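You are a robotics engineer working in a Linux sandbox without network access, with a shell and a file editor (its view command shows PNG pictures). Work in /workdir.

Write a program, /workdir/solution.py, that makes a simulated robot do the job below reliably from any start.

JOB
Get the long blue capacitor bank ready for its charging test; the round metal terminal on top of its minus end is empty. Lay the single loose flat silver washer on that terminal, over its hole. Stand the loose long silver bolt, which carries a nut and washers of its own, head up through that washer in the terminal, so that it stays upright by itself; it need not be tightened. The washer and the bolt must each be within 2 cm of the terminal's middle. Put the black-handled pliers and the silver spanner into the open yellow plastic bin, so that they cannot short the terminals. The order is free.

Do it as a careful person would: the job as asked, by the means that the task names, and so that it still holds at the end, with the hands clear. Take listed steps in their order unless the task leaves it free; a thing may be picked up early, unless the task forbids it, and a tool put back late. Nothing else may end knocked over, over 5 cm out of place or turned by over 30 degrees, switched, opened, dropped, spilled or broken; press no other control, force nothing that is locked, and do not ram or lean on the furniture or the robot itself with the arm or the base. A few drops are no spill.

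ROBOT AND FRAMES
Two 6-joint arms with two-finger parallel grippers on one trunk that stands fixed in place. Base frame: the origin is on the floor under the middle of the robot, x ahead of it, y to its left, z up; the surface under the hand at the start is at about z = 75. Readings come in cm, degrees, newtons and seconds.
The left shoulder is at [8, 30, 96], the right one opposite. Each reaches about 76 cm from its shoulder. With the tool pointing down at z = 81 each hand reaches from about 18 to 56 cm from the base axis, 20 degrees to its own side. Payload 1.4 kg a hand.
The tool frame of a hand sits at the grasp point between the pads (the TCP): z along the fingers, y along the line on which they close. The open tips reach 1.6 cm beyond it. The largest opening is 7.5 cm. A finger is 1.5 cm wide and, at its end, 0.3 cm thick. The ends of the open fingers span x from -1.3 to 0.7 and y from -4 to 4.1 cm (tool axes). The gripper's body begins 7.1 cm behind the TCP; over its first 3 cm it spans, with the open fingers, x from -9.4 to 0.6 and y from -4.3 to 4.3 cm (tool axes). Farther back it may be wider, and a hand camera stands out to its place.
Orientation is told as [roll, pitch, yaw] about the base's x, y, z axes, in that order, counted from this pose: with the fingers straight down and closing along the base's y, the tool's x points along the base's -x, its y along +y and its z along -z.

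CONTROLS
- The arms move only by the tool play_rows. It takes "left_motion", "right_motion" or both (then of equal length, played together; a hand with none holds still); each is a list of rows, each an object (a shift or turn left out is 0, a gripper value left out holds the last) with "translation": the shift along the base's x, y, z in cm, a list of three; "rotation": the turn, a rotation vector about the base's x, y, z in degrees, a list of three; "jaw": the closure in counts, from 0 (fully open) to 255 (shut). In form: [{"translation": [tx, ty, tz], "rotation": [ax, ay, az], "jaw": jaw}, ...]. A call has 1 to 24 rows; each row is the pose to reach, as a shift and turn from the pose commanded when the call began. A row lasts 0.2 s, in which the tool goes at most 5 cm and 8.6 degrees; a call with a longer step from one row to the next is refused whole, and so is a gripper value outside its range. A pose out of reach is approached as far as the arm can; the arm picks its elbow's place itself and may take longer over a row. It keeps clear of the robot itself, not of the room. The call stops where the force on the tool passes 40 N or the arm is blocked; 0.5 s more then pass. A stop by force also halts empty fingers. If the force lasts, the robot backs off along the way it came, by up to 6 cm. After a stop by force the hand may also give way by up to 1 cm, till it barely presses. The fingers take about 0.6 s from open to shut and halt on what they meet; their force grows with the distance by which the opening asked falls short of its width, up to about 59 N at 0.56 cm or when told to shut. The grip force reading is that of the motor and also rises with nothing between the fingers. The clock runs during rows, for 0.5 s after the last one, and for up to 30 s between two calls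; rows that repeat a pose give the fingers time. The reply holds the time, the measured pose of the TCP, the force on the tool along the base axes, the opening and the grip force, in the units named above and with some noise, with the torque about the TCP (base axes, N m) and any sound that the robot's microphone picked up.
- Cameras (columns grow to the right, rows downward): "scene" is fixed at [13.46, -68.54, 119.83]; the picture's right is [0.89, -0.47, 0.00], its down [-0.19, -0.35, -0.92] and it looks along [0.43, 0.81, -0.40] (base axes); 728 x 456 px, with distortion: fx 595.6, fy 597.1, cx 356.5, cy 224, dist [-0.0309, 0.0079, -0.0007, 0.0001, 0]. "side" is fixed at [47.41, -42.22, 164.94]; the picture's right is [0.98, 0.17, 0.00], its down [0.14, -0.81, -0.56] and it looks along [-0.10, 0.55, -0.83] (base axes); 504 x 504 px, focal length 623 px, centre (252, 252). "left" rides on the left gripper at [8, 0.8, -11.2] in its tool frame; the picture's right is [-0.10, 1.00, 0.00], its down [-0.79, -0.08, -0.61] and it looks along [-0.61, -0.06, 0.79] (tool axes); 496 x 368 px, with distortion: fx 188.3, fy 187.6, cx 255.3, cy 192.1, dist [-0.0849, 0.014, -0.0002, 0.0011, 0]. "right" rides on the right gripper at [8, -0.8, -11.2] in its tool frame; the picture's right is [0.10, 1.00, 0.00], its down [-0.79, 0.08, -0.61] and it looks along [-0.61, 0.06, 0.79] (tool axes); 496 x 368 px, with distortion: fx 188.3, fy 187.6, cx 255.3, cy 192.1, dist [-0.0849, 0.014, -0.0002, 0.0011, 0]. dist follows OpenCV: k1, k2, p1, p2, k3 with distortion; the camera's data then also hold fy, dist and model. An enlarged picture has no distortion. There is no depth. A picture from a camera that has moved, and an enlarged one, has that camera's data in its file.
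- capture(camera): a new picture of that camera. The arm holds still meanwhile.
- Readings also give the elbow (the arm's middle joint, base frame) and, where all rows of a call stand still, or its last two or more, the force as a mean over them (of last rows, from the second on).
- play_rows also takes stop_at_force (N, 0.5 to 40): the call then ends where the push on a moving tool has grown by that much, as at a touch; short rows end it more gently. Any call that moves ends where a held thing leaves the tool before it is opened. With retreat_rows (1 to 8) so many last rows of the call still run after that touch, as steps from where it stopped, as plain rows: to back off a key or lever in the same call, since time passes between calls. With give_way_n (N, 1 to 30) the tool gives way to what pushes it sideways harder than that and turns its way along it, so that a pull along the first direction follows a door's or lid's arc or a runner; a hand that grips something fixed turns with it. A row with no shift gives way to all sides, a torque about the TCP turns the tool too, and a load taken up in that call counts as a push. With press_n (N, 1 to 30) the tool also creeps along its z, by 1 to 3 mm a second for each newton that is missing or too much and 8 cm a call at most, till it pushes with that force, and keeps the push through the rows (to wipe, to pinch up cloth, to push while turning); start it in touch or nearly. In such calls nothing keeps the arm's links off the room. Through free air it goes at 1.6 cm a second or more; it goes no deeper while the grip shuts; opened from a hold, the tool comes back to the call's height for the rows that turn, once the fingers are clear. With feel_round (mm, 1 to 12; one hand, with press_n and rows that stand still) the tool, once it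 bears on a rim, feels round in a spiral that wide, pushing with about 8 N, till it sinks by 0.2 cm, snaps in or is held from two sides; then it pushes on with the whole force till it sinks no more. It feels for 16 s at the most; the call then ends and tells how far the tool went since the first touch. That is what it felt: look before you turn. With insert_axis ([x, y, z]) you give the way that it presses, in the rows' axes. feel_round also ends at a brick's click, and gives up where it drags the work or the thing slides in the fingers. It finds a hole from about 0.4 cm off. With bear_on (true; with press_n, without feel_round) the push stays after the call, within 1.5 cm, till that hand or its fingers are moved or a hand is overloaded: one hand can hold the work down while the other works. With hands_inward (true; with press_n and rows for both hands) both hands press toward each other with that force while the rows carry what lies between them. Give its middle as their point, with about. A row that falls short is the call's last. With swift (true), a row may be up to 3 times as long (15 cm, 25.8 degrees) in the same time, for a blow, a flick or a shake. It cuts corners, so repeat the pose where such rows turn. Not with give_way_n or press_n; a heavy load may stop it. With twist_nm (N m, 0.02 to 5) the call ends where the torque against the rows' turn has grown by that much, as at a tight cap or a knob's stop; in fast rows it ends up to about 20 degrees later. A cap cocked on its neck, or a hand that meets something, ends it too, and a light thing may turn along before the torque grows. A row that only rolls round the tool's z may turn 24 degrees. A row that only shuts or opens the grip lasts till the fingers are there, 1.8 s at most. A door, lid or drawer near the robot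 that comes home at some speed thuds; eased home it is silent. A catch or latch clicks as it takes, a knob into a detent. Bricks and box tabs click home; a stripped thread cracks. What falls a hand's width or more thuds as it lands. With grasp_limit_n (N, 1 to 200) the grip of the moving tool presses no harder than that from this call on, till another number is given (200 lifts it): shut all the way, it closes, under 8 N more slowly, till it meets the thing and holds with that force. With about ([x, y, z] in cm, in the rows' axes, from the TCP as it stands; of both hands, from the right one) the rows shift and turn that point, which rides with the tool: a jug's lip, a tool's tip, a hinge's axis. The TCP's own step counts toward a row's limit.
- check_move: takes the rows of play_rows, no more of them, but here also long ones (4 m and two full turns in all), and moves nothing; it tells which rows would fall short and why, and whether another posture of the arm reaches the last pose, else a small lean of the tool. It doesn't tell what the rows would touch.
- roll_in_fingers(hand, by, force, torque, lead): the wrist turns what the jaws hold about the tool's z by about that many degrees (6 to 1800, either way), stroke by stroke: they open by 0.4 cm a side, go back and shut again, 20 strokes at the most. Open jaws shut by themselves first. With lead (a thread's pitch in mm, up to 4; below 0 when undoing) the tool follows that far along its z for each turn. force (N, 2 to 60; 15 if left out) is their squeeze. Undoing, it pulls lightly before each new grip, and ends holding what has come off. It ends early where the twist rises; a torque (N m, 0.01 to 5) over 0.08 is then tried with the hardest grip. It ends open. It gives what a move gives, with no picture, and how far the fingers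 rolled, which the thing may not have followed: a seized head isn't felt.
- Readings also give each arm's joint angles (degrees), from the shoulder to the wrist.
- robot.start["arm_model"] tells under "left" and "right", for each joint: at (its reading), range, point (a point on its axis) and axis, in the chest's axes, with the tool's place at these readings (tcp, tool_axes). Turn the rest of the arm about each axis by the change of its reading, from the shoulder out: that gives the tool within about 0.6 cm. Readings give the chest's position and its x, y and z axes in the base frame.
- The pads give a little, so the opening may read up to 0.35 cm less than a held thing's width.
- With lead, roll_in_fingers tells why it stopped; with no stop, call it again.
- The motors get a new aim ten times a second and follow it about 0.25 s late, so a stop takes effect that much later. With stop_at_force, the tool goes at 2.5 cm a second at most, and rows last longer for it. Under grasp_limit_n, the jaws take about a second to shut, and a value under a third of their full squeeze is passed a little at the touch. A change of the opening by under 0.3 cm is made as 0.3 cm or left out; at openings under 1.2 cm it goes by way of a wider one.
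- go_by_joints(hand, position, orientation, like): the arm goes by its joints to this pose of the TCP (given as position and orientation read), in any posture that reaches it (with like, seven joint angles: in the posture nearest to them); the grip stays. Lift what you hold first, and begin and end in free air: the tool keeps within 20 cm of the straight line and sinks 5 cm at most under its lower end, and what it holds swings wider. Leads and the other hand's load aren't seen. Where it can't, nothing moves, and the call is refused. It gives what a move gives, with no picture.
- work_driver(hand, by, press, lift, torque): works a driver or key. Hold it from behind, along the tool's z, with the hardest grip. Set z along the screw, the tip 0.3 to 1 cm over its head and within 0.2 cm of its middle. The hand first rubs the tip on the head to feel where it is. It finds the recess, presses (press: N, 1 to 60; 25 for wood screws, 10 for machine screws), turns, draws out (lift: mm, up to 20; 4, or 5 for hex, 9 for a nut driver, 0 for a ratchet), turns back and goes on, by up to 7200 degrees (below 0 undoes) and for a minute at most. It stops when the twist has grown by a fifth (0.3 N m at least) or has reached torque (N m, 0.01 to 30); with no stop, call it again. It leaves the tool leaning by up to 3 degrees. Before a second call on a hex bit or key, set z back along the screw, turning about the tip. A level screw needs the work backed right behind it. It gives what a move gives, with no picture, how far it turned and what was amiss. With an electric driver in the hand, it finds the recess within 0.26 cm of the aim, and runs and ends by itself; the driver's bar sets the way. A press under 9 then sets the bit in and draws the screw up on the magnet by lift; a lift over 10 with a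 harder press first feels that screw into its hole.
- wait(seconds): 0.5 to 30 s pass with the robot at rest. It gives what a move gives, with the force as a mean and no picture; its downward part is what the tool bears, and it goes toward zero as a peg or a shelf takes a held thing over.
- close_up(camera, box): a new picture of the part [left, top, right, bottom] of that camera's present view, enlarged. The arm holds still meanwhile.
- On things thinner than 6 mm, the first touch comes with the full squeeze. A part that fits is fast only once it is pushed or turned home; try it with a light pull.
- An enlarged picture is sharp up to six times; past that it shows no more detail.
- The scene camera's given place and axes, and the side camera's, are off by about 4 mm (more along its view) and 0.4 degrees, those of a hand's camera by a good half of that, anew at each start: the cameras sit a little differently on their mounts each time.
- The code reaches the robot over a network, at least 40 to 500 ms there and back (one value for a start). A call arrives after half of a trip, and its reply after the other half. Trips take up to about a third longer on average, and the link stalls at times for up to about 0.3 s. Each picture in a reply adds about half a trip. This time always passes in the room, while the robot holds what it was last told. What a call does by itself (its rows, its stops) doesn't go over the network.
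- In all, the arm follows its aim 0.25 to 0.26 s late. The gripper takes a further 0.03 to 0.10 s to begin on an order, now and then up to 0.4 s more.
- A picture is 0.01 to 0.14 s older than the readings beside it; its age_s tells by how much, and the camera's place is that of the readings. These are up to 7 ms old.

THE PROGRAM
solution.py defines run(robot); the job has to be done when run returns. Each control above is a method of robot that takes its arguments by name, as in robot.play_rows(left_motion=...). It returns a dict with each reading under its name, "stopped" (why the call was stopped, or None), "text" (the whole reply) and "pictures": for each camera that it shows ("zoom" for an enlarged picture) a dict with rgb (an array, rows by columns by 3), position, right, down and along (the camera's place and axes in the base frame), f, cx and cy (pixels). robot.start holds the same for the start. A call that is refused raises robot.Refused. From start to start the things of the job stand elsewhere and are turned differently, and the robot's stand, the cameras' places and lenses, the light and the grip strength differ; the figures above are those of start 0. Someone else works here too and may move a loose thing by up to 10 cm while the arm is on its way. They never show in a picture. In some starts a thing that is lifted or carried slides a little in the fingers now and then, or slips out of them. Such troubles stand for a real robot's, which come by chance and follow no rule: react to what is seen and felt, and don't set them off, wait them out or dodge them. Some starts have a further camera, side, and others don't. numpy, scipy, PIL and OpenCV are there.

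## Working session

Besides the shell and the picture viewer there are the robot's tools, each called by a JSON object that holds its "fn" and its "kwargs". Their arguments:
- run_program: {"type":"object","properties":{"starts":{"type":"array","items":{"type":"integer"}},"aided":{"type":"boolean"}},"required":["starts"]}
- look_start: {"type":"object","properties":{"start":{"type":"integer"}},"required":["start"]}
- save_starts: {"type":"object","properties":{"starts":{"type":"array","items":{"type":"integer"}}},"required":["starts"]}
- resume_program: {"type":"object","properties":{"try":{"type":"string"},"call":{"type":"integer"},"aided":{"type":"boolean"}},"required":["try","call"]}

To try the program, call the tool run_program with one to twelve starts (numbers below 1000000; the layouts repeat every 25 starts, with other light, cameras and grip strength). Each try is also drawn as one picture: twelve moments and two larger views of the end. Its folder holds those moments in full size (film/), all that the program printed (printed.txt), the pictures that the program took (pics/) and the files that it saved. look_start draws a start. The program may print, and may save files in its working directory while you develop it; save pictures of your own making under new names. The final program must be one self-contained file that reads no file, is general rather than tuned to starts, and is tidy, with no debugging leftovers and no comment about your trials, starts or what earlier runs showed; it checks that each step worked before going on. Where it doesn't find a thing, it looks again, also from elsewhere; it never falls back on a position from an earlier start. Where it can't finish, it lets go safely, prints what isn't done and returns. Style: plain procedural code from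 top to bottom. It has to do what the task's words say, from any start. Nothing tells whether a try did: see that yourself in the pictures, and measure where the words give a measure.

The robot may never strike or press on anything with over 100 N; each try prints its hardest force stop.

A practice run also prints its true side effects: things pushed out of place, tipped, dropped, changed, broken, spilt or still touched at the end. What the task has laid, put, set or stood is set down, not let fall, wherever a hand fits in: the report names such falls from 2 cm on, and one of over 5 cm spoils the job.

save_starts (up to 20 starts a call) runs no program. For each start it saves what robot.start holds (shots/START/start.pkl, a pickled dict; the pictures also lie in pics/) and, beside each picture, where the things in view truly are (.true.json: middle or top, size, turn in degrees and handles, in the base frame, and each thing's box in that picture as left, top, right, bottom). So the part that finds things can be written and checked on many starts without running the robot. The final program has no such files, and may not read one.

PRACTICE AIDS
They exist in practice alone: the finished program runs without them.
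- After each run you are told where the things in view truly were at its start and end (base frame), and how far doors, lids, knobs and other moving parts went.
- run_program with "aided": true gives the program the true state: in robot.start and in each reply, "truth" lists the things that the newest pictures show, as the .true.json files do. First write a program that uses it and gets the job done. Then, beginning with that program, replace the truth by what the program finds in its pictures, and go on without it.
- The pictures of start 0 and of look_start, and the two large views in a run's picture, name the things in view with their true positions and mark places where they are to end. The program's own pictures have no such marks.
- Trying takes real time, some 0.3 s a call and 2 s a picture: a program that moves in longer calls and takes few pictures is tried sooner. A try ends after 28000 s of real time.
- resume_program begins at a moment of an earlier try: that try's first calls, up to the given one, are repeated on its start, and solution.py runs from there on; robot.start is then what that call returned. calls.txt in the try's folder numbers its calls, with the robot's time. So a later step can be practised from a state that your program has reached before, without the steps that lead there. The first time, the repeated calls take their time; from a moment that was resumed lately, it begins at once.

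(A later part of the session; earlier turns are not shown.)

{"fn": "run_program", "kwargs": {"starts": [301,303,305,307,309,312]}}

```text
start 301: the program ran to its end; ended at 678 s after 385 calls; force stops 0; side effects: none; picture: runs/085_start301/film.png
truly, at the start (base frame, cm): washer middle [48.0, 5.0, 75.1], turned -90.0 degrees; supercapacitor bank middle [38.5, 29.9, 82.1], turned -82.0 degrees; minus terminal bolt middle [29.0, 20.0, 78.4], turned -90.0 degrees; pliers middle [33.8, 5.1, 75.6], turned 81.0 degrees; parts bin middle [48.0, -17.0, 81.2], turned -90.0 degrees; spanner middle [28.6, -18.1, 75.4], turned 84.0 degrees; marker pen middle [42.0, -39.0, 75.9], turned 7.0 degrees; minus terminal nut middle [29.0, 20.0, 76.5], turned to 90.0 degrees (shut 0.0, open 12470.0); minus terminal washer middle [29.0, 20.0, 75.8], slid to -0.02 (shut 0.0, open 4.3); plus terminal washer middle [36.3, 45.6, 89.4], slid to -0.0 (shut 0.0, open 2.7); plus spring washer middle [36.3, 45.6, 89.6], slid to 0.03 (shut 0.0, open 2.8); plus terminal nut middle [36.3, 45.6, 90.0], turned to 90.0 degrees (shut 0.0, open 7862.0); plus terminal bolt middle [36.3, 45.6, 91.1], turned -82.0 degrees; glass fuse middle [52.0, -28.5, 75.3], turned -65.0 degrees; pen middle [40.0, -46.0, 75.5], turned -6.0 degrees; ceramic fuse middle [56.0, -29.7, 75.3], turned -105.0 degrees
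truly, at the end (base frame, cm): washer middle [40.9, 13.4, 89.4], turned -114.0 degrees; supercapacitor bank middle [38.5, 29.9, 82.1], turned -82.0 degrees; minus terminal bolt middle [40.8, 13.3, 92.5], turned 97.0 degrees; pliers middle [48.3, -16.5, 76.5], turned 3.0 degrees; parts bin middle [48.1, -16.8, 81.2], turned -90.0 degrees; spanner middle [47.9, -19.1, 75.8], turned -3.0 degrees; plus terminal bolt middle [36.3, 45.6, 91.1], turned -82.0 degrees; plus terminal nut middle [36.3, 45.6, 90.0], turned to 90.0 degrees (shut 0.0, open 7862.0); plus terminal washer middle [36.3, 45.6, 89.4], slid to -0.0 (shut 0.0, open 2.7); minus terminal nut middle [40.8, 13.3, 90.6], turned to 90.0 degrees (shut 0.0, open 12470.0); minus spring washer middle [40.8, 13.3, 90.1], slid to 0.03 (shut 0.0, open 4.4); minus terminal washer middle [40.8, 13.3, 89.9], slid to -0.02 (shut 0.0, open 4.3); marker pen middle [42.0, -39.0, 75.9], turned 7.0 degrees; pen middle [40.0, -46.0, 75.5], turned -6.0 degrees; adapter plus wire middle [46.4, 39.0, 75.4]; adapter minus wire middle [48.0, 31.6, 75.2]
truly, parts that move: minus terminal nut turns from 0 (shut) to 12470 (open) degrees: 90 at the start, 90 to 90 on the way, 90 at the end; minus terminal washer slides from 0 (shut) to 43 (open) mm: -0.2 at the start, -0.2 to -0.2 on the way, -0.2 at the end; plus terminal washer slides from 0 (shut) to 27 (open) mm: -0 at the start, -0 to -0 on the way, -0 at the end; plus spring washer slides from 0 (shut) to 28 (open) mm: 0.3 at the start, 0.3 to 0.3 on the way, 0.3 at the end; plus terminal nut turns from 0 (shut) to 7862 (open) degrees: 90 at the start, 90 to 90 on the way, 90 at the end; pliers handle turns from 0 (shut) to 34 (open) degrees: 5 at the start, -0 to 5 on the way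, 0.2 at the end; black alligator clip lever turns from 0 (shut) to 38 (open) degrees: -0 at the start, -0 to -0 on the way, -0 at the end; multimeter range dial turns from 0 (shut) to 180 (open) degrees: 54 at the start, 54 to 54 on the way, 54 at the end
The job is done.

start 303: the program ran to its end; ended at 1302 s after 825 calls; force stops 0; side effects: none; picture: runs/085_start303/film.png
truly, at the start (base frame, cm): washer middle [58.0, 10.0, 75.1], turned -90.0 degrees; supercapacitor bank middle [48.5, 34.9, 82.1], turned -82.0 degrees; minus terminal bolt middle [39.0, 25.0, 78.4], turned -90.0 degrees; pliers middle [43.8, 10.1, 75.6], turned 81.0 degrees; parts bin middle [58.0, -12.0, 81.2], turned -90.0 degrees; spanner middle [38.2, -10.0, 75.4], turned 83.0 degrees; minus terminal nut middle [39.0, 25.0, 76.5], turned to 90.0 degrees (shut 0.0, open 12470.0); minus terminal washer middle [39.0, 25.0, 75.8], slid to -0.02 (shut 0.0, open 4.3); marker pen middle [52.0, -34.0, 75.9], turned 7.0 degrees; pen middle [50.0, -41.0, 75.5], turned -6.0 degrees; plus terminal washer middle [46.3, 50.6, 89.4], slid to -0.0 (shut 0.0, open 2.7); plus spring washer middle [46.3, 50.6, 89.6], slid to 0.03 (shut 0.0, open 2.8); plus terminal nut middle [46.3, 50.6, 90.0], turned to 90.0 degrees (shut 0.0, open 7862.0); plus terminal bolt middle [46.3, 50.6, 91.1], turned -82.0 degrees; adapter minus wire middle [58.0, 36.6, 75.2]; pliers handle middle [41.7, 10.3, 75.6], turned to 5.0 degrees (shut 0.0, open 34.0)
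truly, at the end (base frame, cm): washer middle [50.7, 18.5, 89.4], turned -93.0 degrees; supercapacitor bank middle [48.5, 34.9, 82.1], turned -82.0 degrees; minus terminal bolt middle [50.8, 18.3, 92.5], turned 25.0 degrees; pliers middle [57.7, -11.7, 76.5], turned 2.0 degrees; parts bin middle [58.0, -12.0, 81.2], turned -90.0 degrees; spanner middle [57.8, -14.0, 75.8], turned -4.0 degrees; plus terminal bolt middle [46.3, 50.6, 91.1], turned -82.0 degrees; minus terminal nut middle [50.8, 18.3, 90.6], turned to 90.0 degrees (shut 0.0, open 12470.0); plus terminal nut middle [46.3, 50.6, 90.0], turned to 90.0 degrees (shut 0.0, open 7862.0); minus spring washer middle [50.8, 18.3, 90.1], slid to 0.03 (shut 0.0, open 4.4); minus terminal washer middle [50.8, 18.3, 89.9], slid to -0.02 (shut 0.0, open 4.3); plus terminal washer middle [46.3, 50.6, 89.4], slid to -0.0 (shut 0.0, open 2.7); pen middle [50.0, -41.0, 75.5], turned -6.0 degrees; marker pen middle [52.0, -34.0, 75.9], turned 7.0 degrees; adapter minus wire middle [58.0, 36.6, 75.2]; adapter plus wire middle [56.4, 44.0, 75.4]
truly, parts that move: minus terminal nut turns from 0 (shut) to 12470 (open) degrees: 90 at the start, 90 to 90 on the way, 90 at the end; minus terminal washer slides from 0 (shut) to 43 (open) mm: -0.2 at the start, -0.2 to -0.2 on the way, -0.2 at the end; plus terminal washer slides from 0 (shut) to 27 (open) mm: -0 at the start, -0 to -0 on the way, -0 at the end; plus spring washer slides from 0 (shut) to 28 (open) mm: 0.3 at the start, 0.3 to 0.3 on the way, 0.3 at the end; plus terminal nut turns from 0 (shut) to 7862 (open) degrees: 90 at the start, 90 to 90 on the way, 90 at the end; pliers handle turns from 0 (shut) to 34 (open) degrees: 5 at the start, -0 to 5 on the way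, 0.1 at the end; black alligator clip lever turns from 0 (shut) to 38 (open) degrees: -0 at the start, -0 to -0 on the way, -0 at the end; multimeter range dial turns from 0 (shut) to 180 (open) degrees: 54 at the start, 54 to 54 on the way, 54 at the end
Setback with the washer: the washer is not over the hole.
Setback with the bolt: the washer has moved off the hole.
The job is done.

start 305: the program ran to its end; ended at 903 s after 493 calls; force stops 0; side effects: none; picture: runs/085_start305/film.png
truly, at the start (base frame, cm): washer middle [48.0, 10.0, 75.1], turned -90.0 degrees; supercapacitor bank middle [38.5, 34.9, 82.1], turned -82.0 degrees; minus terminal bolt middle [29.0, 25.0, 78.4], turned -90.0 degrees; pliers middle [33.8, 10.1, 75.6], turned 81.0 degrees; parts bin middle [48.0, -12.0, 81.2], turned -90.0 degrees; spanner middle [30.0, -14.0, 75.4], turned -85.0 degrees; minus terminal nut middle [29.0, 25.0, 76.5], turned to 90.0 degrees (shut 0.0, open 12470.0); marker pen middle [42.0, -34.0, 75.9], turned 7.0 degrees; minus terminal washer middle [29.0, 25.0, 75.8], slid to -0.02 (shut 0.0, open 4.3); pen middle [40.0, -41.0, 75.5], turned -6.0 degrees; glass fuse middle [52.0, -23.5, 75.3], turned -65.0 degrees; plus terminal washer middle [36.3, 50.6, 89.4], slid to -0.0 (shut 0.0, open 2.7); plus spring washer middle [36.3, 50.6, 89.6], slid to 0.03 (shut 0.0, open 2.8); plus terminal nut middle [36.3, 50.6, 90.0], turned to 90.0 degrees (shut 0.0, open 7862.0); plus terminal bolt middle [36.3, 50.6, 91.1], turned -82.0 degrees; ceramic fuse middle [56.0, -24.7, 75.3], turned -105.0 degrees
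truly, at the end (base frame, cm): washer middle [40.8, 18.3, 89.4], turned -100.0 degrees; supercapacitor bank middle [38.4, 34.9, 82.1], turned -82.0 degrees; minus terminal bolt middle [40.8, 18.3, 92.5], turned 114.0 degrees; pliers middle [48.2, -11.7, 76.5], turned 3.0 degrees; parts bin middle [48.0, -11.9, 81.2], turned -90.0 degrees; spanner middle [47.7, -14.2, 75.8], turned -3.0 degrees; minus terminal nut middle [40.8, 18.3, 90.6], turned to 90.0 degrees (shut 0.0, open 12470.0); minus spring washer middle [40.8, 18.3, 90.1], slid to 0.03 (shut 0.0, open 4.4); minus terminal washer middle [40.8, 18.3, 89.9], slid to -0.02 (shut 0.0, open 4.3); plus terminal bolt middle [36.3, 50.6, 91.1], turned -82.0 degrees; plus terminal nut middle [36.3, 50.6, 90.0], turned to 90.0 degrees (shut 0.0, open 7862.0); plus terminal washer middle [36.3, 50.6, 89.4], slid to -0.0 (shut 0.0, open 2.7); marker pen middle [42.0, -34.0, 75.9], turned 7.0 degrees; pen middle [40.0, -41.0, 75.5], turned -6.0 degrees; adapter minus wire middle [48.0, 36.6, 75.2]; adapter plus wire middle [46.4, 44.0, 75.4]
truly, parts that move: minus terminal nut turns from 0 (shut) to 12470 (open) degrees: 90 at the start, 90 to 90 on the way, 90 at the end; minus terminal washer slides from 0 (shut) to 43 (open) mm: -0.2 at the start, -0.2 to -0.2 on the way, -0.2 at the end; plus terminal washer slides from 0 (shut) to 27 (open) mm: -0 at the start, -0 to -0 on the way, -0 at the end; plus spring washer slides from 0 (shut) to 28 (open) mm: 0.3 at the start, 0.3 to 0.3 on the way, 0.3 at the end; plus terminal nut turns from 0 (shut) to 7862 (open) degrees: 90 at the start, 90 to 90 on the way, 90 at the end; pliers handle turns from 0 (shut) to 34 (open) degrees: 5 at the start, -0 to 5 on the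 way, 0.2 at the end; black alligator clip lever turns from 0 (shut) to 38 (open) degrees: -0 at the start, -0 to -0 on the way, -0 at the end; multimeter range dial turns from 0 (shut) to 180 (open) degrees: 54 at the start, 54 to 54 on the way, 54 at the end
Setback with the spanner: the spanner cannot be seen in the expected place.
The job is done.

start 307: the program ran to its end; ended at 804 s after 403 calls; force stops 0; side effects: none; picture: runs/085_start307/film.png
truly, at the start (base frame, cm): washer middle [53.0, 0.0, 75.1], turned -90.0 degrees; supercapacitor bank middle [43.5, 24.9, 82.1], turned -82.0 degrees; minus terminal bolt middle [34.0, 15.0, 78.4], turned -90.0 degrees; pliers middle [38.8, 0.1, 75.6], turned 81.0 degrees; parts bin middle [56.2, -19.5, 81.2], turned -90.0 degrees; spanner middle [37.9, -20.6, 75.4], turned -88.0 degrees; plus terminal washer middle [41.3, 40.6, 89.4], slid to -0.0 (shut 0.0, open 2.7); plus terminal nut middle [41.3, 40.6, 90.0], turned to 90.0 degrees (shut 0.0, open 7862.0); plus terminal bolt middle [41.3, 40.6, 91.1], turned -82.0 degrees; minus terminal nut middle [34.0, 15.0, 76.5], turned to 90.0 degrees (shut 0.0, open 12470.0); marker pen middle [47.0, -44.0, 75.9], turned 7.0 degrees; minus terminal washer middle [34.0, 15.0, 75.8], slid to -0.02 (shut 0.0, open 4.3); glass fuse middle [57.0, -33.5, 75.3], turned -65.0 degrees; adapter plus wire middle [51.4, 34.0, 75.4]; pen middle [45.0, -51.0, 75.5], turned -6.0 degrees; ceramic fuse middle [61.0, -34.7, 75.3], turned -105.0 degrees
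truly, at the end (base frame, cm): washer middle [46.0, 8.3, 89.4], turned -108.0 degrees; supercapacitor bank middle [43.5, 24.9, 82.1], turned -82.0 degrees; minus terminal bolt middle [45.9, 8.3, 92.5], turned 102.0 degrees; pliers middle [56.1, -19.3, 76.3], turned 3.0 degrees; parts bin middle [56.2, -19.5, 81.2], turned -90.0 degrees; spanner middle [56.2, -21.9, 75.8], turned -180.0 degrees; plus terminal bolt middle [41.3, 40.6, 91.1], turned -82.0 degrees; plus terminal nut middle [41.3, 40.6, 90.0], turned to 90.0 degrees (shut 0.0, open 7862.0); plus terminal washer middle [41.3, 40.6, 89.4], slid to -0.0 (shut 0.0, open 2.7); minus terminal nut middle [45.9, 8.3, 90.6], turned to 90.0 degrees (shut 0.0, open 12470.0); minus spring washer middle [45.9, 8.3, 90.1], slid to 0.03 (shut 0.0, open 4.4); minus terminal washer middle [45.9, 8.3, 89.9], slid to -0.02 (shut 0.0, open 4.3); marker pen middle [47.0, -44.0, 75.9], turned 7.0 degrees; adapter plus wire middle [51.4, 34.0, 75.4]; fan rotor middle [34.6, 62.8, 85.8], turned to -0.0 degrees (shut 0.0, open 360.0); taped splice middle [47.4, 47.3, 75.5], turned -90.0 degrees
truly, parts that move: plus terminal washer slides from 0 (shut) to 27 (open) mm: -0 at the start, -0 to -0 on the way, -0 at the end; plus terminal nut turns from 0 (shut) to 7862 (open) degrees: 90 at the start, 90 to 90 on the way, 90 at the end; minus terminal nut turns from 0 (shut) to 12470 (open) degrees: 90 at the start, 90 to 90 on the way, 90 at the end; minus terminal washer slides from 0 (shut) to 43 (open) mm: -0.2 at the start, -0.2 to -0.2 on the way, -0.2 at the end; black alligator clip lever turns from 0 (shut) to 38 (open) degrees: -0 at the start, -0 to -0 on the way, -0 at the end; fan rotor turns from 0 (shut) to 360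 (open) degrees: -0 at the start, -0 to -0 on the way, -0 at the end; pliers handle turns from 0 (shut) to 34 (open) degrees: 5 at the start, -0 to 5 on the way, 0.2 at the end; plus spring washer slides from 0 (shut) to 28 (open) mm: 0.3 at the start, 0.3 to 0.3 on the way, 0.3 at the end
The job is done.

start 309: the program ran to its end; ended at 667 s after 386 calls; force stops 0; side effects: none; picture: runs/085_start309/film.png
truly, at the start (base frame, cm): washer middle [48.0, 10.0, 75.1], turned -90.0 degrees; supercapacitor bank middle [38.5, 34.9, 82.1], turned -82.0 degrees; minus terminal bolt middle [29.0, 25.0, 78.4], turned -90.0 degrees; pliers middle [31.4, 6.2, 75.6], turned 76.0 degrees; parts bin middle [48.0, -12.0, 81.2], turned -90.0 degrees; spanner middle [30.9, -16.2, 75.4], turned 101.0 degrees; marker pen middle [42.0, -34.0, 75.9], turned 7.0 degrees; minus terminal nut middle [29.0, 25.0, 76.5], turned to 90.0 degrees (shut 0.0, open 12470.0); minus terminal washer middle [29.0, 25.0, 75.8], slid to -0.02 (shut 0.0, open 4.3); pen middle [40.0, -41.0, 75.5], turned -6.0 degrees; glass fuse middle [52.0, -23.5, 75.3], turned -65.0 degrees; unmarked bare wire end middle [43.9, 25.4, 75.1], turned -90.0 degrees; plus terminal washer middle [36.3, 50.6, 89.4], slid to -0.0 (shut 0.0, open 2.7); plus spring washer middle [36.3, 50.6, 89.6], slid to 0.03 (shut 0.0, open 2.8); plus terminal nut middle [36.3, 50.6, 90.0], turned to 90.0 degrees (shut 0.0, open 7862.0); plus terminal bolt middle [36.3, 50.6, 91.1], turned -82.0 degrees
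truly, at the end (base frame, cm): washer middle [40.9, 18.3, 89.4], turned -91.0 degrees; supercapacitor bank middle [38.5, 34.9, 82.1], turned -82.0 degrees; minus terminal bolt middle [40.9, 18.3, 92.5], turned 112.0 degrees; pliers middle [47.8, -12.5, 76.6], turned 1.0 degrees; parts bin middle [48.0, -11.9, 81.2], turned -90.0 degrees; spanner middle [48.1, -13.6, 75.8], turned 0.0 degrees; minus terminal nut middle [40.9, 18.3, 90.6], turned to 90.0 degrees (shut 0.0, open 12470.0); minus spring washer middle [40.9, 18.3, 90.1], slid to 0.03 (shut 0.0, open 4.4); minus terminal washer middle [40.9, 18.3, 89.9], slid to -0.02 (shut 0.0, open 4.3); plus terminal bolt middle [36.3, 50.6, 91.1], turned -82.0 degrees; plus terminal nut middle [36.3, 50.6, 90.0], turned to 90.0 degrees (shut 0.0, open 7862.0); plus spring washer middle [36.3, 50.6, 89.6], slid to 0.03 (shut 0.0, open 2.8); plus terminal washer middle [36.3, 50.6, 89.4], slid to -0.0 (shut 0.0, open 2.7); marker pen middle [42.0, -34.0, 75.9], turned 7.0 degrees; pen middle [40.0, -41.0, 75.5], turned -6.0 degrees; unmarked bare wire end middle [44.0, 25.4, 75.1], turned -91.0 degrees
truly, parts that move: minus terminal nut turns from 0 (shut) to 12470 (open) degrees: 90 at the start, 90 to 90 on the way, 90 at the end; minus terminal washer slides from 0 (shut) to 43 (open) mm: -0.2 at the start, -0.2 to -0.2 on the way, -0.2 at the end; plus terminal washer slides from 0 (shut) to 27 (open) mm: -0 at the start, -0 to -0 on the way, -0 at the end; plus spring washer slides from 0 (shut) to 28 (open) mm: 0.3 at the start, 0.3 to 0.3 on the way, 0.3 at the end; plus terminal nut turns from 0 (shut) to 7862 (open) degrees: 90 at the start, 90 to 90 on the way, 90 at the end; pliers handle turns from 0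 (shut) to 34 (open) degrees: 5 at the start, -0 to 5 on the way, -0 at the end; black alligator clip lever turns from 0 (shut) to 38 (open) degrees: -0 at the start, -0 to -0 on the way, -0 at the end; multimeter range dial turns from 0 (shut) to 180 (open) degrees: 54 at the start, 54 to 54 on the way, 54 at the end
The job is done.

start 312: the program ran to its end; ended at 930 s after 501 calls; force stops 0; side effects: none; picture: runs/085_start312/film.png
truly, at the start (base frame, cm): washer middle [48.0, 10.0, 75.1], turned -90.0 degrees; supercapacitor bank middle [38.5, 34.9, 82.1], turned -82.0 degrees; minus terminal bolt middle [29.0, 25.0, 78.4], turned -90.0 degrees; pliers middle [33.8, 10.1, 75.6], turned 81.0 degrees; parts bin middle [48.0, -12.0, 81.2], turned -90.0 degrees; spanner middle [29.9, -18.2, 75.4], turned -87.0 degrees; minus terminal nut middle [29.0, 25.0, 76.5], turned to 90.0 degrees (shut 0.0, open 12470.0); marker pen middle [42.0, -34.0, 75.9], turned 7.0 degrees; minus terminal washer middle [29.0, 25.0, 75.8], slid to -0.02 (shut 0.0, open 4.3); pen middle [40.0, -41.0, 75.5], turned -6.0 degrees; glass fuse middle [52.0, -23.5, 75.3], turned -65.0 degrees; plus terminal washer middle [36.3, 50.6, 89.4], slid to -0.0 (shut 0.0, open 2.7); ceramic fuse middle [56.0, -24.7, 75.3], turned -105.0 degrees; plus spring washer middle [36.3, 50.6, 89.6], slid to 0.03 (shut 0.0, open 2.8); plus terminal nut middle [36.3, 50.6, 90.0], turned to 90.0 degrees (shut 0.0, open 7862.0); plus terminal bolt middle [36.3, 50.6, 91.1], turned -82.0 degrees
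truly, at the end (base frame, cm): washer middle [40.9, 18.5, 89.4], turned -85.0 degrees; supercapacitor bank middle [38.5, 34.9, 82.1], turned -82.0 degrees; minus terminal bolt middle [40.9, 18.3, 92.5], turned 113.0 degrees; pliers middle [47.1, -12.0, 76.5], turned -1.0 degrees; parts bin middle [48.0, -12.0, 81.2], turned -90.0 degrees; spanner middle [47.8, -13.5, 75.8], turned -1.0 degrees; minus terminal nut middle [40.9, 18.3, 90.6], turned to 90.0 degrees (shut 0.0, open 12470.0); minus spring washer middle [40.9, 18.3, 90.2], slid to 0.03 (shut 0.0, open 4.4); minus terminal washer middle [40.9, 18.3, 89.9], slid to -0.02 (shut 0.0, open 4.3); plus terminal bolt middle [36.3, 50.6, 91.1], turned -82.0 degrees; plus terminal nut middle [36.3, 50.6, 90.0], turned to 90.0 degrees (shut 0.0, open 7862.0); plus terminal washer middle [36.3, 50.6, 89.4], slid to -0.0 (shut 0.0, open 2.7); marker pen middle [42.0, -34.0, 75.9], turned 7.0 degrees; pen middle [40.0, -41.0, 75.5], turned -6.0 degrees; adapter minus wire middle [48.0, 36.6, 75.2]; adapter plus wire middle [46.4, 44.0, 75.4]
truly, parts that move: minus terminal nut turns from 0 (shut) to 12470 (open) degrees: 90 at the start, 90 to 90 on the way, 90 at the end; minus terminal washer slides from 0 (shut) to 43 (open) mm: -0.2 at the start, -0.2 to -0.2 on the way, -0.2 at the end; plus terminal washer slides from 0 (shut) to 27 (open) mm: -0 at the start, -0 to -0 on the way, -0 at the end; plus spring washer slides from 0 (shut) to 28 (open) mm: 0.3 at the start, 0.3 to 0.3 on the way, 0.3 at the end; plus terminal nut turns from 0 (shut) to 7862 (open) degrees: 90 at the start, 90 to 90 on the way, 90 at the end; pliers handle turns from 0 (shut) to 34 (open) degrees: 5 at the start, -0 to 5 on the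 way, 0 at the end; black alligator clip lever turns from 0 (shut) to 38 (open) degrees: -0 at the start, -0 to -0 on the way, -0 at the end; multimeter range dial turns from 0 (shut) to 180 (open) degrees: 54 at the start, 54 to 54 on the way, 54 at the end
Setback with the spanner: the spanner cannot be seen in the expected place.
The job is done.
```

{"fn": "run_program", "kwargs": {"starts": [316,318,320,321,323,324]}}

```text
start 316: the program ran to its end; ended at 658 s after 382 calls; force stops 0; side effects: none; picture: runs/086_start316/film.png
truly, at the start (base frame, cm): washer middle [48.0, 5.0, 75.1], turned -90.0 degrees; supercapacitor bank middle [38.5, 29.9, 82.1], turned -82.0 degrees; minus terminal bolt middle [29.0, 20.0, 78.4], turned -90.0 degrees; pliers middle [33.8, 5.1, 75.6], turned 81.0 degrees; parts bin middle [48.0, -17.0, 81.2], turned -90.0 degrees; spanner middle [29.5, -19.1, 75.4], turned -94.0 degrees; marker pen middle [42.0, -39.0, 75.9], turned 7.0 degrees; minus terminal nut middle [29.0, 20.0, 76.5], turned to 90.0 degrees (shut 0.0, open 12470.0); minus terminal washer middle [29.0, 20.0, 75.8], slid to -0.02 (shut 0.0, open 4.3); plus terminal washer middle [36.3, 45.6, 89.4], slid to -0.0 (shut 0.0, open 2.7); plus spring washer middle [36.3, 45.6, 89.6], slid to 0.03 (shut 0.0, open 2.8); plus terminal nut middle [36.3, 45.6, 90.0], turned to 90.0 degrees (shut 0.0, open 7862.0); plus terminal bolt middle [36.3, 45.6, 91.1], turned -82.0 degrees; glass fuse middle [52.0, -28.5, 75.3], turned -65.0 degrees; pen middle [40.0, -46.0, 75.5], turned -6.0 degrees; ceramic fuse middle [56.0, -29.7, 75.3], turned -105.0 degrees
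truly, at the end (base frame, cm): washer middle [40.8, 13.2, 89.4], turned -116.0 degrees; supercapacitor bank middle [38.4, 29.9, 82.1], turned -82.0 degrees; minus terminal bolt middle [40.8, 13.3, 92.5], turned 103.0 degrees; pliers middle [47.8, -17.2, 76.4], turned 2.0 degrees; parts bin middle [48.0, -17.0, 81.2], turned -90.0 degrees; spanner middle [47.8, -18.9, 75.8], turned 179.0 degrees; plus terminal bolt middle [36.3, 45.6, 91.1], turned -82.0 degrees; plus terminal nut middle [36.3, 45.6, 90.0], turned to 90.0 degrees (shut 0.0, open 7862.0); plus terminal washer middle [36.3, 45.6, 89.4], slid to -0.0 (shut 0.0, open 2.7); minus terminal nut middle [40.8, 13.3, 90.6], turned to 90.0 degrees (shut 0.0, open 12470.0); minus spring washer middle [40.8, 13.3, 90.1], slid to 0.03 (shut 0.0, open 4.4); minus terminal washer middle [40.8, 13.3, 89.9], slid to -0.02 (shut 0.0, open 4.3); marker pen middle [42.0, -39.0, 75.9], turned 7.0 degrees; pen middle [40.0, -46.0, 75.5], turned -6.0 degrees; adapter plus wire middle [46.4, 39.0, 75.4]; adapter minus wire middle [48.0, 31.6, 75.2]
truly, parts that move: minus terminal nut turns from 0 (shut) to 12470 (open) degrees: 90 at the start, 90 to 90 on the way, 90 at the end; minus terminal washer slides from 0 (shut) to 43 (open) mm: -0.2 at the start, -0.2 to -0.2 on the way, -0.2 at the end; plus terminal washer slides from 0 (shut) to 27 (open) mm: -0 at the start, -0 to -0 on the way, -0 at the end; plus spring washer slides from 0 (shut) to 28 (open) mm: 0.3 at the start, 0.3 to 0.3 on the way, 0.3 at the end; plus terminal nut turns from 0 (shut) to 7862 (open) degrees: 90 at the start, 90 to 90 on the way, 90 at the end; pliers handle turns from 0 (shut) to 34 (open) degrees: 5 at the start, -0 to 5 on the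 way, -0 at the end; black alligator clip lever turns from 0 (shut) to 38 (open) degrees: -0 at the start, -0 to -0 on the way, -0 at the end; multimeter range dial turns from 0 (shut) to 180 (open) degrees: 54 at the start, 54 to 54 on the way, 54 at the end
The job is done.

start 318: the program ran to its end; ended at 742 s after 424 calls; force stops 0; side effects: none; picture: runs/086_start318/film.png
truly, at the start (base frame, cm): washer middle [53.0, 5.0, 75.1], turned -90.0 degrees; supercapacitor bank middle [43.5, 29.9, 82.1], turned -82.0 degrees; minus terminal bolt middle [34.0, 20.0, 78.4], turned -90.0 degrees; pliers middle [38.8, 5.1, 75.6], turned 81.0 degrees; parts bin middle [53.0, -17.0, 81.2], turned -90.0 degrees; spanner middle [34.5, -20.3, 75.4], turned 95.0 degrees; minus terminal nut middle [34.0, 20.0, 76.5], turned to 90.0 degrees (shut 0.0, open 12470.0); minus terminal washer middle [34.0, 20.0, 75.8], slid to -0.02 (shut 0.0, open 4.3); marker pen middle [47.0, -39.0, 75.9], turned 7.0 degrees; plus terminal washer middle [41.3, 45.6, 89.4], slid to -0.0 (shut 0.0, open 2.7); plus spring washer middle [41.3, 45.6, 89.6], slid to 0.03 (shut 0.0, open 2.8); plus terminal nut middle [41.3, 45.6, 90.0], turned to 90.0 degrees (shut 0.0, open 7862.0); plus terminal bolt middle [41.3, 45.6, 91.1], turned -82.0 degrees; pen middle [45.0, -46.0, 75.5], turned -6.0 degrees; glass fuse middle [57.0, -28.5, 75.3], turned -65.0 degrees; ceramic fuse middle [61.0, -29.7, 75.3], turned -105.0 degrees
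truly, at the end (base frame, cm): washer middle [45.8, 13.4, 89.4], turned -100.0 degrees; supercapacitor bank middle [43.5, 29.9, 82.1], turned -82.0 degrees; minus terminal bolt middle [45.8, 13.3, 92.5], turned 99.0 degrees; pliers middle [52.7, -16.9, 76.5], turned 3.0 degrees; parts bin middle [53.0, -17.0, 81.2], turned -90.0 degrees; spanner middle [52.7, -19.3, 75.8], turned -4.0 degrees; plus terminal bolt middle [41.3, 45.6, 91.1], turned -82.0 degrees; plus terminal nut middle [41.3, 45.6, 90.0], turned to 90.0 degrees (shut 0.0, open 7862.0); plus terminal washer middle [41.3, 45.6, 89.4], slid to -0.0 (shut 0.0, open 2.7); minus terminal nut middle [45.8, 13.3, 90.6], turned to 90.0 degrees (shut 0.0, open 12470.0); minus spring washer middle [45.8, 13.3, 90.1], slid to 0.03 (shut 0.0, open 4.4); minus terminal washer middle [45.8, 13.3, 89.9], slid to -0.02 (shut 0.0, open 4.3); marker pen middle [47.0, -39.0, 75.9], turned 7.0 degrees; pen middle [45.0, -46.0, 75.5], turned -6.0 degrees; adapter plus wire middle [51.4, 39.0, 75.4]; adapter minus wire middle [53.0, 31.6, 75.2]
truly, parts that move: minus terminal nut turns from 0 (shut) to 12470 (open) degrees: 90 at the start, 90 to 90 on the way, 90 at the end; minus terminal washer slides from 0 (shut) to 43 (open) mm: -0.2 at the start, -0.2 to -0.2 on the way, -0.2 at the end; plus terminal washer slides from 0 (shut) to 27 (open) mm: -0 at the start, -0 to -0 on the way, -0 at the end; plus spring washer slides from 0 (shut) to 28 (open) mm: 0.3 at the start, 0.3 to 0.3 on the way, 0.3 at the end; plus terminal nut turns from 0 (shut) to 7862 (open) degrees: 90 at the start, 90 to 90 on the way, 90 at the end; pliers handle turns from 0 (shut) to 34 (open) degrees: 5 at the start, -0 to 5 on the way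, 0.1 at the end; black alligator clip lever turns from 0 (shut) to 38 (open) degrees: -0 at the start, -0 to -0 on the way, -0 at the end; multimeter range dial turns from 0 (shut) to 180 (open) degrees: 54 at the start, 54 to 54 on the way, 54 at the end
The job is done.

start 320: the program ran to its end; ended at 872 s after 387 calls; force stops 0; side effects: none; picture: runs/086_start320/film.png
truly, at the start (base frame, cm): washer middle [58.0, 10.0, 75.1], turned -90.0 degrees; supercapacitor bank middle [48.5, 34.9, 82.1], turned -82.0 degrees; minus terminal bolt middle [39.0, 25.0, 78.4], turned -90.0 degrees; pliers middle [43.8, 10.1, 75.6], turned 81.0 degrees; parts bin middle [58.0, -12.0, 81.2], turned -90.0 degrees; spanner middle [42.2, -13.7, 75.4], turned -93.0 degrees; minus terminal nut middle [39.0, 25.0, 76.5], turned to 90.0 degrees (shut 0.0, open 12470.0); minus terminal washer middle [39.0, 25.0, 75.8], slid to -0.02 (shut 0.0, open 4.3); marker pen middle [52.0, -34.0, 75.9], turned 7.0 degrees; pen middle [50.0, -41.0, 75.5], turned -6.0 degrees; plus terminal washer middle [46.3, 50.6, 89.4], slid to -0.0 (shut 0.0, open 2.7); plus spring washer middle [46.3, 50.6, 89.6], slid to 0.03 (shut 0.0, open 2.8); plus terminal nut middle [46.3, 50.6, 90.0], turned to 90.0 degrees (shut 0.0, open 7862.0); plus terminal bolt middle [46.3, 50.6, 91.1], turned -82.0 degrees; pliers handle middle [41.7, 10.3, 75.6], turned to 5.0 degrees (shut 0.0, open 34.0); adapter minus wire middle [58.0, 36.6, 75.2]
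truly, at the end (base frame, cm): washer middle [50.8, 18.4, 89.4], turned -101.0 degrees; supercapacitor bank middle [48.5, 34.9, 82.1], turned -82.0 degrees; minus terminal bolt middle [50.8, 18.3, 92.5], turned 108.0 degrees; pliers middle [57.3, -11.9, 76.3], turned -1.0 degrees; parts bin middle [58.0, -12.0, 81.2], turned -90.0 degrees; spanner middle [56.8, -13.7, 75.8], turned 178.0 degrees; plus terminal bolt middle [46.3, 50.6, 91.1], turned -82.0 degrees; minus terminal nut middle [50.8, 18.3, 90.6], turned to 90.0 degrees (shut 0.0, open 12470.0); plus terminal nut middle [46.3, 50.6, 90.0], turned to 90.0 degrees (shut 0.0, open 7862.0); minus spring washer middle [50.8, 18.3, 90.1], slid to 0.03 (shut 0.0, open 4.4); minus terminal washer middle [50.8, 18.3, 89.9], slid to -0.02 (shut 0.0, open 4.3); plus terminal washer middle [46.3, 50.6, 89.4], slid to -0.0 (shut 0.0, open 2.7); pen middle [50.0, -41.0, 75.5], turned -6.0 degrees; marker pen middle [52.0, -34.0, 75.9], turned 7.0 degrees; adapter minus wire middle [58.0, 36.6, 75.2]; adapter plus wire middle [56.4, 44.0, 75.4]
truly, parts that move: minus terminal nut turns from 0 (shut) to 12470 (open) degrees: 90 at the start, 90 to 90 on the way, 90 at the end; minus terminal washer slides from 0 (shut) to 43 (open) mm: -0.2 at the start, -0.2 to -0.2 on the way, -0.2 at the end; plus terminal washer slides from 0 (shut) to 27 (open) mm: -0 at the start, -0 to -0 on the way, -0 at the end; plus spring washer slides from 0 (shut) to 28 (open) mm: 0.3 at the start, 0.3 to 0.3 on the way, 0.3 at the end; plus terminal nut turns from 0 (shut) to 7862 (open) degrees: 90 at the start, 90 to 90 on the way, 90 at the end; pliers handle turns from 0 (shut) to 34 (open) degrees: 5 at the start, -0 to 5 on the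 way, -0 at the end; black alligator clip lever turns from 0 (shut) to 38 (open) degrees: -0 at the start, -0 to -0 on the way, -0 at the end; minus spring washer slides from 0 (shut) to 44 (open) mm: 0.3 at the start, 0.3 to 0.3 on the way, 0.3 at the end
The job is done.

start 321: the program ran to its end; ended at 849 s after 520 calls; force stops 0; side effects: none; picture: runs/086_start321/film.png
truly, at the start (base frame, cm): washer middle [48.0, 5.0, 75.1], turned -90.0 degrees; supercapacitor bank middle [38.5, 29.9, 82.1], turned -82.0 degrees; minus terminal bolt middle [29.0, 20.0, 78.4], turned -90.0 degrees; pliers middle [33.8, 5.1, 75.6], turned 81.0 degrees; parts bin middle [48.0, -17.0, 81.2], turned -90.0 degrees; spanner middle [29.6, -16.2, 75.4], turned 89.0 degrees; marker pen middle [42.0, -39.0, 75.9], turned 7.0 degrees; minus terminal nut middle [29.0, 20.0, 76.5], turned to 90.0 degrees (shut 0.0, open 12470.0); plus terminal washer middle [36.3, 45.6, 89.4], slid to -0.0 (shut 0.0, open 2.7); plus spring washer middle [36.3, 45.6, 89.6], slid to 0.03 (shut 0.0, open 2.8); plus terminal nut middle [36.3, 45.6, 90.0], turned to 90.0 degrees (shut 0.0, open 7862.0); minus terminal washer middle [29.0, 20.0, 75.8], slid to -0.02 (shut 0.0, open 4.3); plus terminal bolt middle [36.3, 45.6, 91.1], turned -82.0 degrees; glass fuse middle [52.0, -28.5, 75.3], turned -65.0 degrees; pen middle [40.0, -46.0, 75.5], turned -6.0 degrees; ceramic fuse middle [56.0, -29.7, 75.3], turned -105.0 degrees
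truly, at the end (base frame, cm): washer middle [40.9, 13.4, 89.4], turned -100.0 degrees; supercapacitor bank middle [38.5, 29.9, 82.1], turned -82.0 degrees; minus terminal bolt middle [40.9, 13.4, 92.5], turned 106.0 degrees; pliers middle [47.9, -17.1, 76.5], turned 2.0 degrees; parts bin middle [48.0, -17.0, 81.2], turned -90.0 degrees; spanner middle [47.6, -19.6, 75.8], turned -3.0 degrees; plus terminal bolt middle [36.3, 45.6, 91.1], turned -82.0 degrees; plus terminal nut middle [36.3, 45.6, 90.0], turned to 90.0 degrees (shut 0.0, open 7862.0); plus terminal washer middle [36.3, 45.6, 89.4], slid to -0.0 (shut 0.0, open 2.7); minus terminal nut middle [40.9, 13.4, 90.6], turned to 90.0 degrees (shut 0.0, open 12470.0); minus spring washer middle [40.9, 13.4, 90.1], slid to 0.03 (shut 0.0, open 4.4); minus terminal washer middle [40.9, 13.4, 89.9], slid to -0.02 (shut 0.0, open 4.3); marker pen middle [42.0, -39.0, 75.9], turned 7.0 degrees; pen middle [40.0, -46.0, 75.5], turned -6.0 degrees; adapter plus wire middle [46.4, 39.0, 75.4]; adapter minus wire middle [48.0, 31.6, 75.2]
truly, parts that move: minus terminal nut turns from 0 (shut) to 12470 (open) degrees: 90 at the start, 90 to 90 on the way, 90 at the end; plus terminal washer slides from 0 (shut) to 27 (open) mm: -0 at the start, -0 to -0 on the way, -0 at the end; plus spring washer slides from 0 (shut) to 28 (open) mm: 0.3 at the start, 0.3 to 0.3 on the way, 0.3 at the end; plus terminal nut turns from 0 (shut) to 7862 (open) degrees: 90 at the start, 90 to 90 on the way, 90 at the end; minus terminal washer slides from 0 (shut) to 43 (open) mm: -0.2 at the start, -0.2 to -0.2 on the way, -0.2 at the end; pliers handle turns from 0 (shut) to 34 (open) degrees: 5 at the start, -0 to 5 on the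 way, 0.2 at the end; black alligator clip lever turns from 0 (shut) to 38 (open) degrees: -0 at the start, -0 to -0 on the way, -0 at the end; multimeter range dial turns from 0 (shut) to 180 (open) degrees: 54 at the start, 54 to 54 on the way, 54 at the end
Setback with the washer: the left arm fell short of a pose.
The job is done.

start 323: the program ran to its end; ended at 729 s after 428 calls; force stops 0; side effects: none; picture: runs/086_start323/film.png
truly, at the start (base frame, cm): washer middle [53.0, 10.0, 75.1], turned -90.0 degrees; supercapacitor bank middle [43.5, 34.9, 82.1], turned -82.0 degrees; minus terminal bolt middle [34.0, 25.0, 78.4], turned -90.0 degrees; pliers middle [38.8, 10.1, 75.6], turned 81.0 degrees; parts bin middle [55.3, -10.9, 81.2], turned -82.0 degrees; spanner middle [34.2, -12.2, 75.4], turned 101.0 degrees; minus terminal nut middle [34.0, 25.0, 76.5], turned to 90.0 degrees (shut 0.0, open 12470.0); minus terminal washer middle [34.0, 25.0, 75.8], slid to -0.02 (shut 0.0, open 4.3); marker pen middle [47.0, -34.0, 75.9], turned 7.0 degrees; pen middle [45.0, -41.0, 75.5], turned -6.0 degrees; glass fuse middle [57.0, -23.5, 75.3], turned -65.0 degrees; plus terminal washer middle [41.3, 50.6, 89.4], slid to -0.0 (shut 0.0, open 2.7); plus spring washer middle [41.3, 50.6, 89.6], slid to 0.03 (shut 0.0, open 2.8); plus terminal nut middle [41.3, 50.6, 90.0], turned to 90.0 degrees (shut 0.0, open 7862.0); plus terminal bolt middle [41.3, 50.6, 91.1], turned -82.0 degrees; pliers handle middle [36.7, 10.3, 75.6], turned to 5.0 degrees (shut 0.0, open 34.0)
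truly, at the end (base frame, cm): washer middle [45.8, 18.3, 89.4], turned -88.0 degrees; supercapacitor bank middle [43.5, 34.9, 82.1], turned -82.0 degrees; minus terminal bolt middle [45.8, 18.3, 92.5], turned 108.0 degrees; pliers middle [55.5, -11.1, 76.6], turned 9.0 degrees; parts bin middle [55.3, -10.9, 81.2], turned -82.0 degrees; spanner middle [55.8, -12.3, 75.8], turned 8.0 degrees; plus terminal bolt middle [41.3, 50.6, 91.1], turned -82.0 degrees; minus terminal nut middle [45.8, 18.3, 90.6], turned to 90.0 degrees (shut 0.0, open 12470.0); minus spring washer middle [45.8, 18.3, 90.1], slid to 0.03 (shut 0.0, open 4.4); minus terminal washer middle [45.8, 18.3, 89.9], slid to -0.02 (shut 0.0, open 4.3); plus terminal nut middle [41.3, 50.6, 90.0], turned to 90.0 degrees (shut 0.0, open 7862.0); plus terminal washer middle [41.3, 50.6, 89.4], slid to -0.0 (shut 0.0, open 2.7); pen middle [45.0, -41.0, 75.5], turned -6.0 degrees; marker pen middle [47.0, -34.0, 75.9], turned 7.0 degrees; adapter minus wire middle [53.0, 36.6, 75.2]; adapter plus wire middle [51.4, 44.0, 75.4]
truly, parts that move: minus terminal nut turns from 0 (shut) to 12470 (open) degrees: 90 at the start, 90 to 90 on the way, 90 at the end; minus terminal washer slides from 0 (shut) to 43 (open) mm: -0.2 at the start, -0.2 to -0.2 on the way, -0.2 at the end; plus terminal washer slides from 0 (shut) to 27 (open) mm: -0 at the start, -0 to -0 on the way, -0 at the end; plus spring washer slides from 0 (shut) to 28 (open) mm: 0.3 at the start, 0.3 to 0.3 on the way, 0.3 at the end; plus terminal nut turns from 0 (shut) to 7862 (open) degrees: 90 at the start, 90 to 90 on the way, 90 at the end; pliers handle turns from 0 (shut) to 34 (open) degrees: 5 at the start, -0 to 5 on the way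, -0 at the end; black alligator clip lever turns from 0 (shut) to 38 (open) degrees: -0 at the start, -0 to -0 on the way, -0 at the end; multimeter range dial turns from 0 (shut) to 180 (open) degrees: 54 at the start, 54 to 54 on the way, 54 at the end
The job is done.

start 324: the program ran to its end; ended at 742 s after 388 calls; force stops 0; side effects: none; picture: runs/086_start324/film.png
truly, at the start (base frame, cm): washer middle [48.0, 5.0, 75.1], turned -90.0 degrees; supercapacitor bank middle [38.5, 29.9, 82.1], turned -82.0 degrees; minus terminal bolt middle [29.0, 20.0, 78.4], turned -90.0 degrees; pliers middle [33.8, 5.1, 75.6], turned 81.0 degrees; parts bin middle [48.3, -15.0, 81.2], turned -88.0 degrees; spanner middle [31.9, -17.4, 75.4], turned 99.0 degrees; marker pen middle [42.0, -39.0, 75.9], turned 7.0 degrees; minus terminal nut middle [29.0, 20.0, 76.5], turned to 90.0 degrees (shut 0.0, open 12470.0); minus terminal washer middle [29.0, 20.0, 75.8], slid to -0.02 (shut 0.0, open 4.3); plus terminal washer middle [36.3, 45.6, 89.4], slid to -0.0 (shut 0.0, open 2.7); plus spring washer middle [36.3, 45.6, 89.6], slid to 0.03 (shut 0.0, open 2.8); plus terminal nut middle [36.3, 45.6, 90.0], turned to 90.0 degrees (shut 0.0, open 7862.0); plus terminal bolt middle [36.3, 45.6, 91.1], turned -82.0 degrees; glass fuse middle [52.0, -28.5, 75.3], turned -65.0 degrees; pen middle [40.0, -46.0, 75.5], turned -6.0 degrees; ceramic fuse middle [56.0, -29.7, 75.3], turned -105.0 degrees
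truly, at the end (base frame, cm): washer middle [40.9, 13.3, 89.4], turned -99.0 degrees; supercapacitor bank middle [38.5, 29.9, 82.1], turned -82.0 degrees; minus terminal bolt middle [40.9, 13.3, 92.5], turned 105.0 degrees; pliers middle [48.2, -14.8, 76.5], turned 4.0 degrees; parts bin middle [48.3, -15.0, 81.2], turned -88.0 degrees; spanner middle [47.9, -17.3, 75.8], turned -2.0 degrees; plus terminal bolt middle [36.3, 45.6, 91.1], turned -82.0 degrees; plus terminal nut middle [36.3, 45.6, 90.0], turned to 90.0 degrees (shut 0.0, open 7862.0); plus terminal washer middle [36.3, 45.6, 89.4], slid to -0.0 (shut 0.0, open 2.7); minus terminal nut middle [40.9, 13.3, 90.6], turned to 90.0 degrees (shut 0.0, open 12470.0); minus spring washer middle [40.9, 13.3, 90.1], slid to 0.03 (shut 0.0, open 4.4); minus terminal washer middle [40.9, 13.3, 89.9], slid to -0.02 (shut 0.0, open 4.3); marker pen middle [42.0, -39.0, 75.9], turned 7.0 degrees; pen middle [40.0, -46.0, 75.5], turned -6.0 degrees; adapter plus wire middle [46.4, 39.0, 75.4]; adapter minus wire middle [48.0, 31.6, 75.2]
truly, parts that move: minus terminal nut turns from 0 (shut) to 12470 (open) degrees: 90 at the start, 90 to 90 on the way, 90 at the end; minus terminal washer slides from 0 (shut) to 43 (open) mm: -0.2 at the start, -0.2 to -0.2 on the way, -0.2 at the end; plus terminal washer slides from 0 (shut) to 27 (open) mm: -0 at the start, -0 to -0 on the way, -0 at the end; plus spring washer slides from 0 (shut) to 28 (open) mm: 0.3 at the start, 0.3 to 0.3 on the way, 0.3 at the end; plus terminal nut turns from 0 (shut) to 7862 (open) degrees: 90 at the start, 90 to 90 on the way, 90 at the end; pliers handle turns from 0 (shut) to 34 (open) degrees: 5 at the start, -0 to 5 on the way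, 0.1 at the end; black alligator clip lever turns from 0 (shut) to 38 (open) degrees: -0 at the start, -0 to -0 on the way, -0 at the end; multimeter range dial turns from 0 (shut) to 180 (open) degrees: 54 at the start, 54 to 54 on the way, 54 at the end
The job is done.
```

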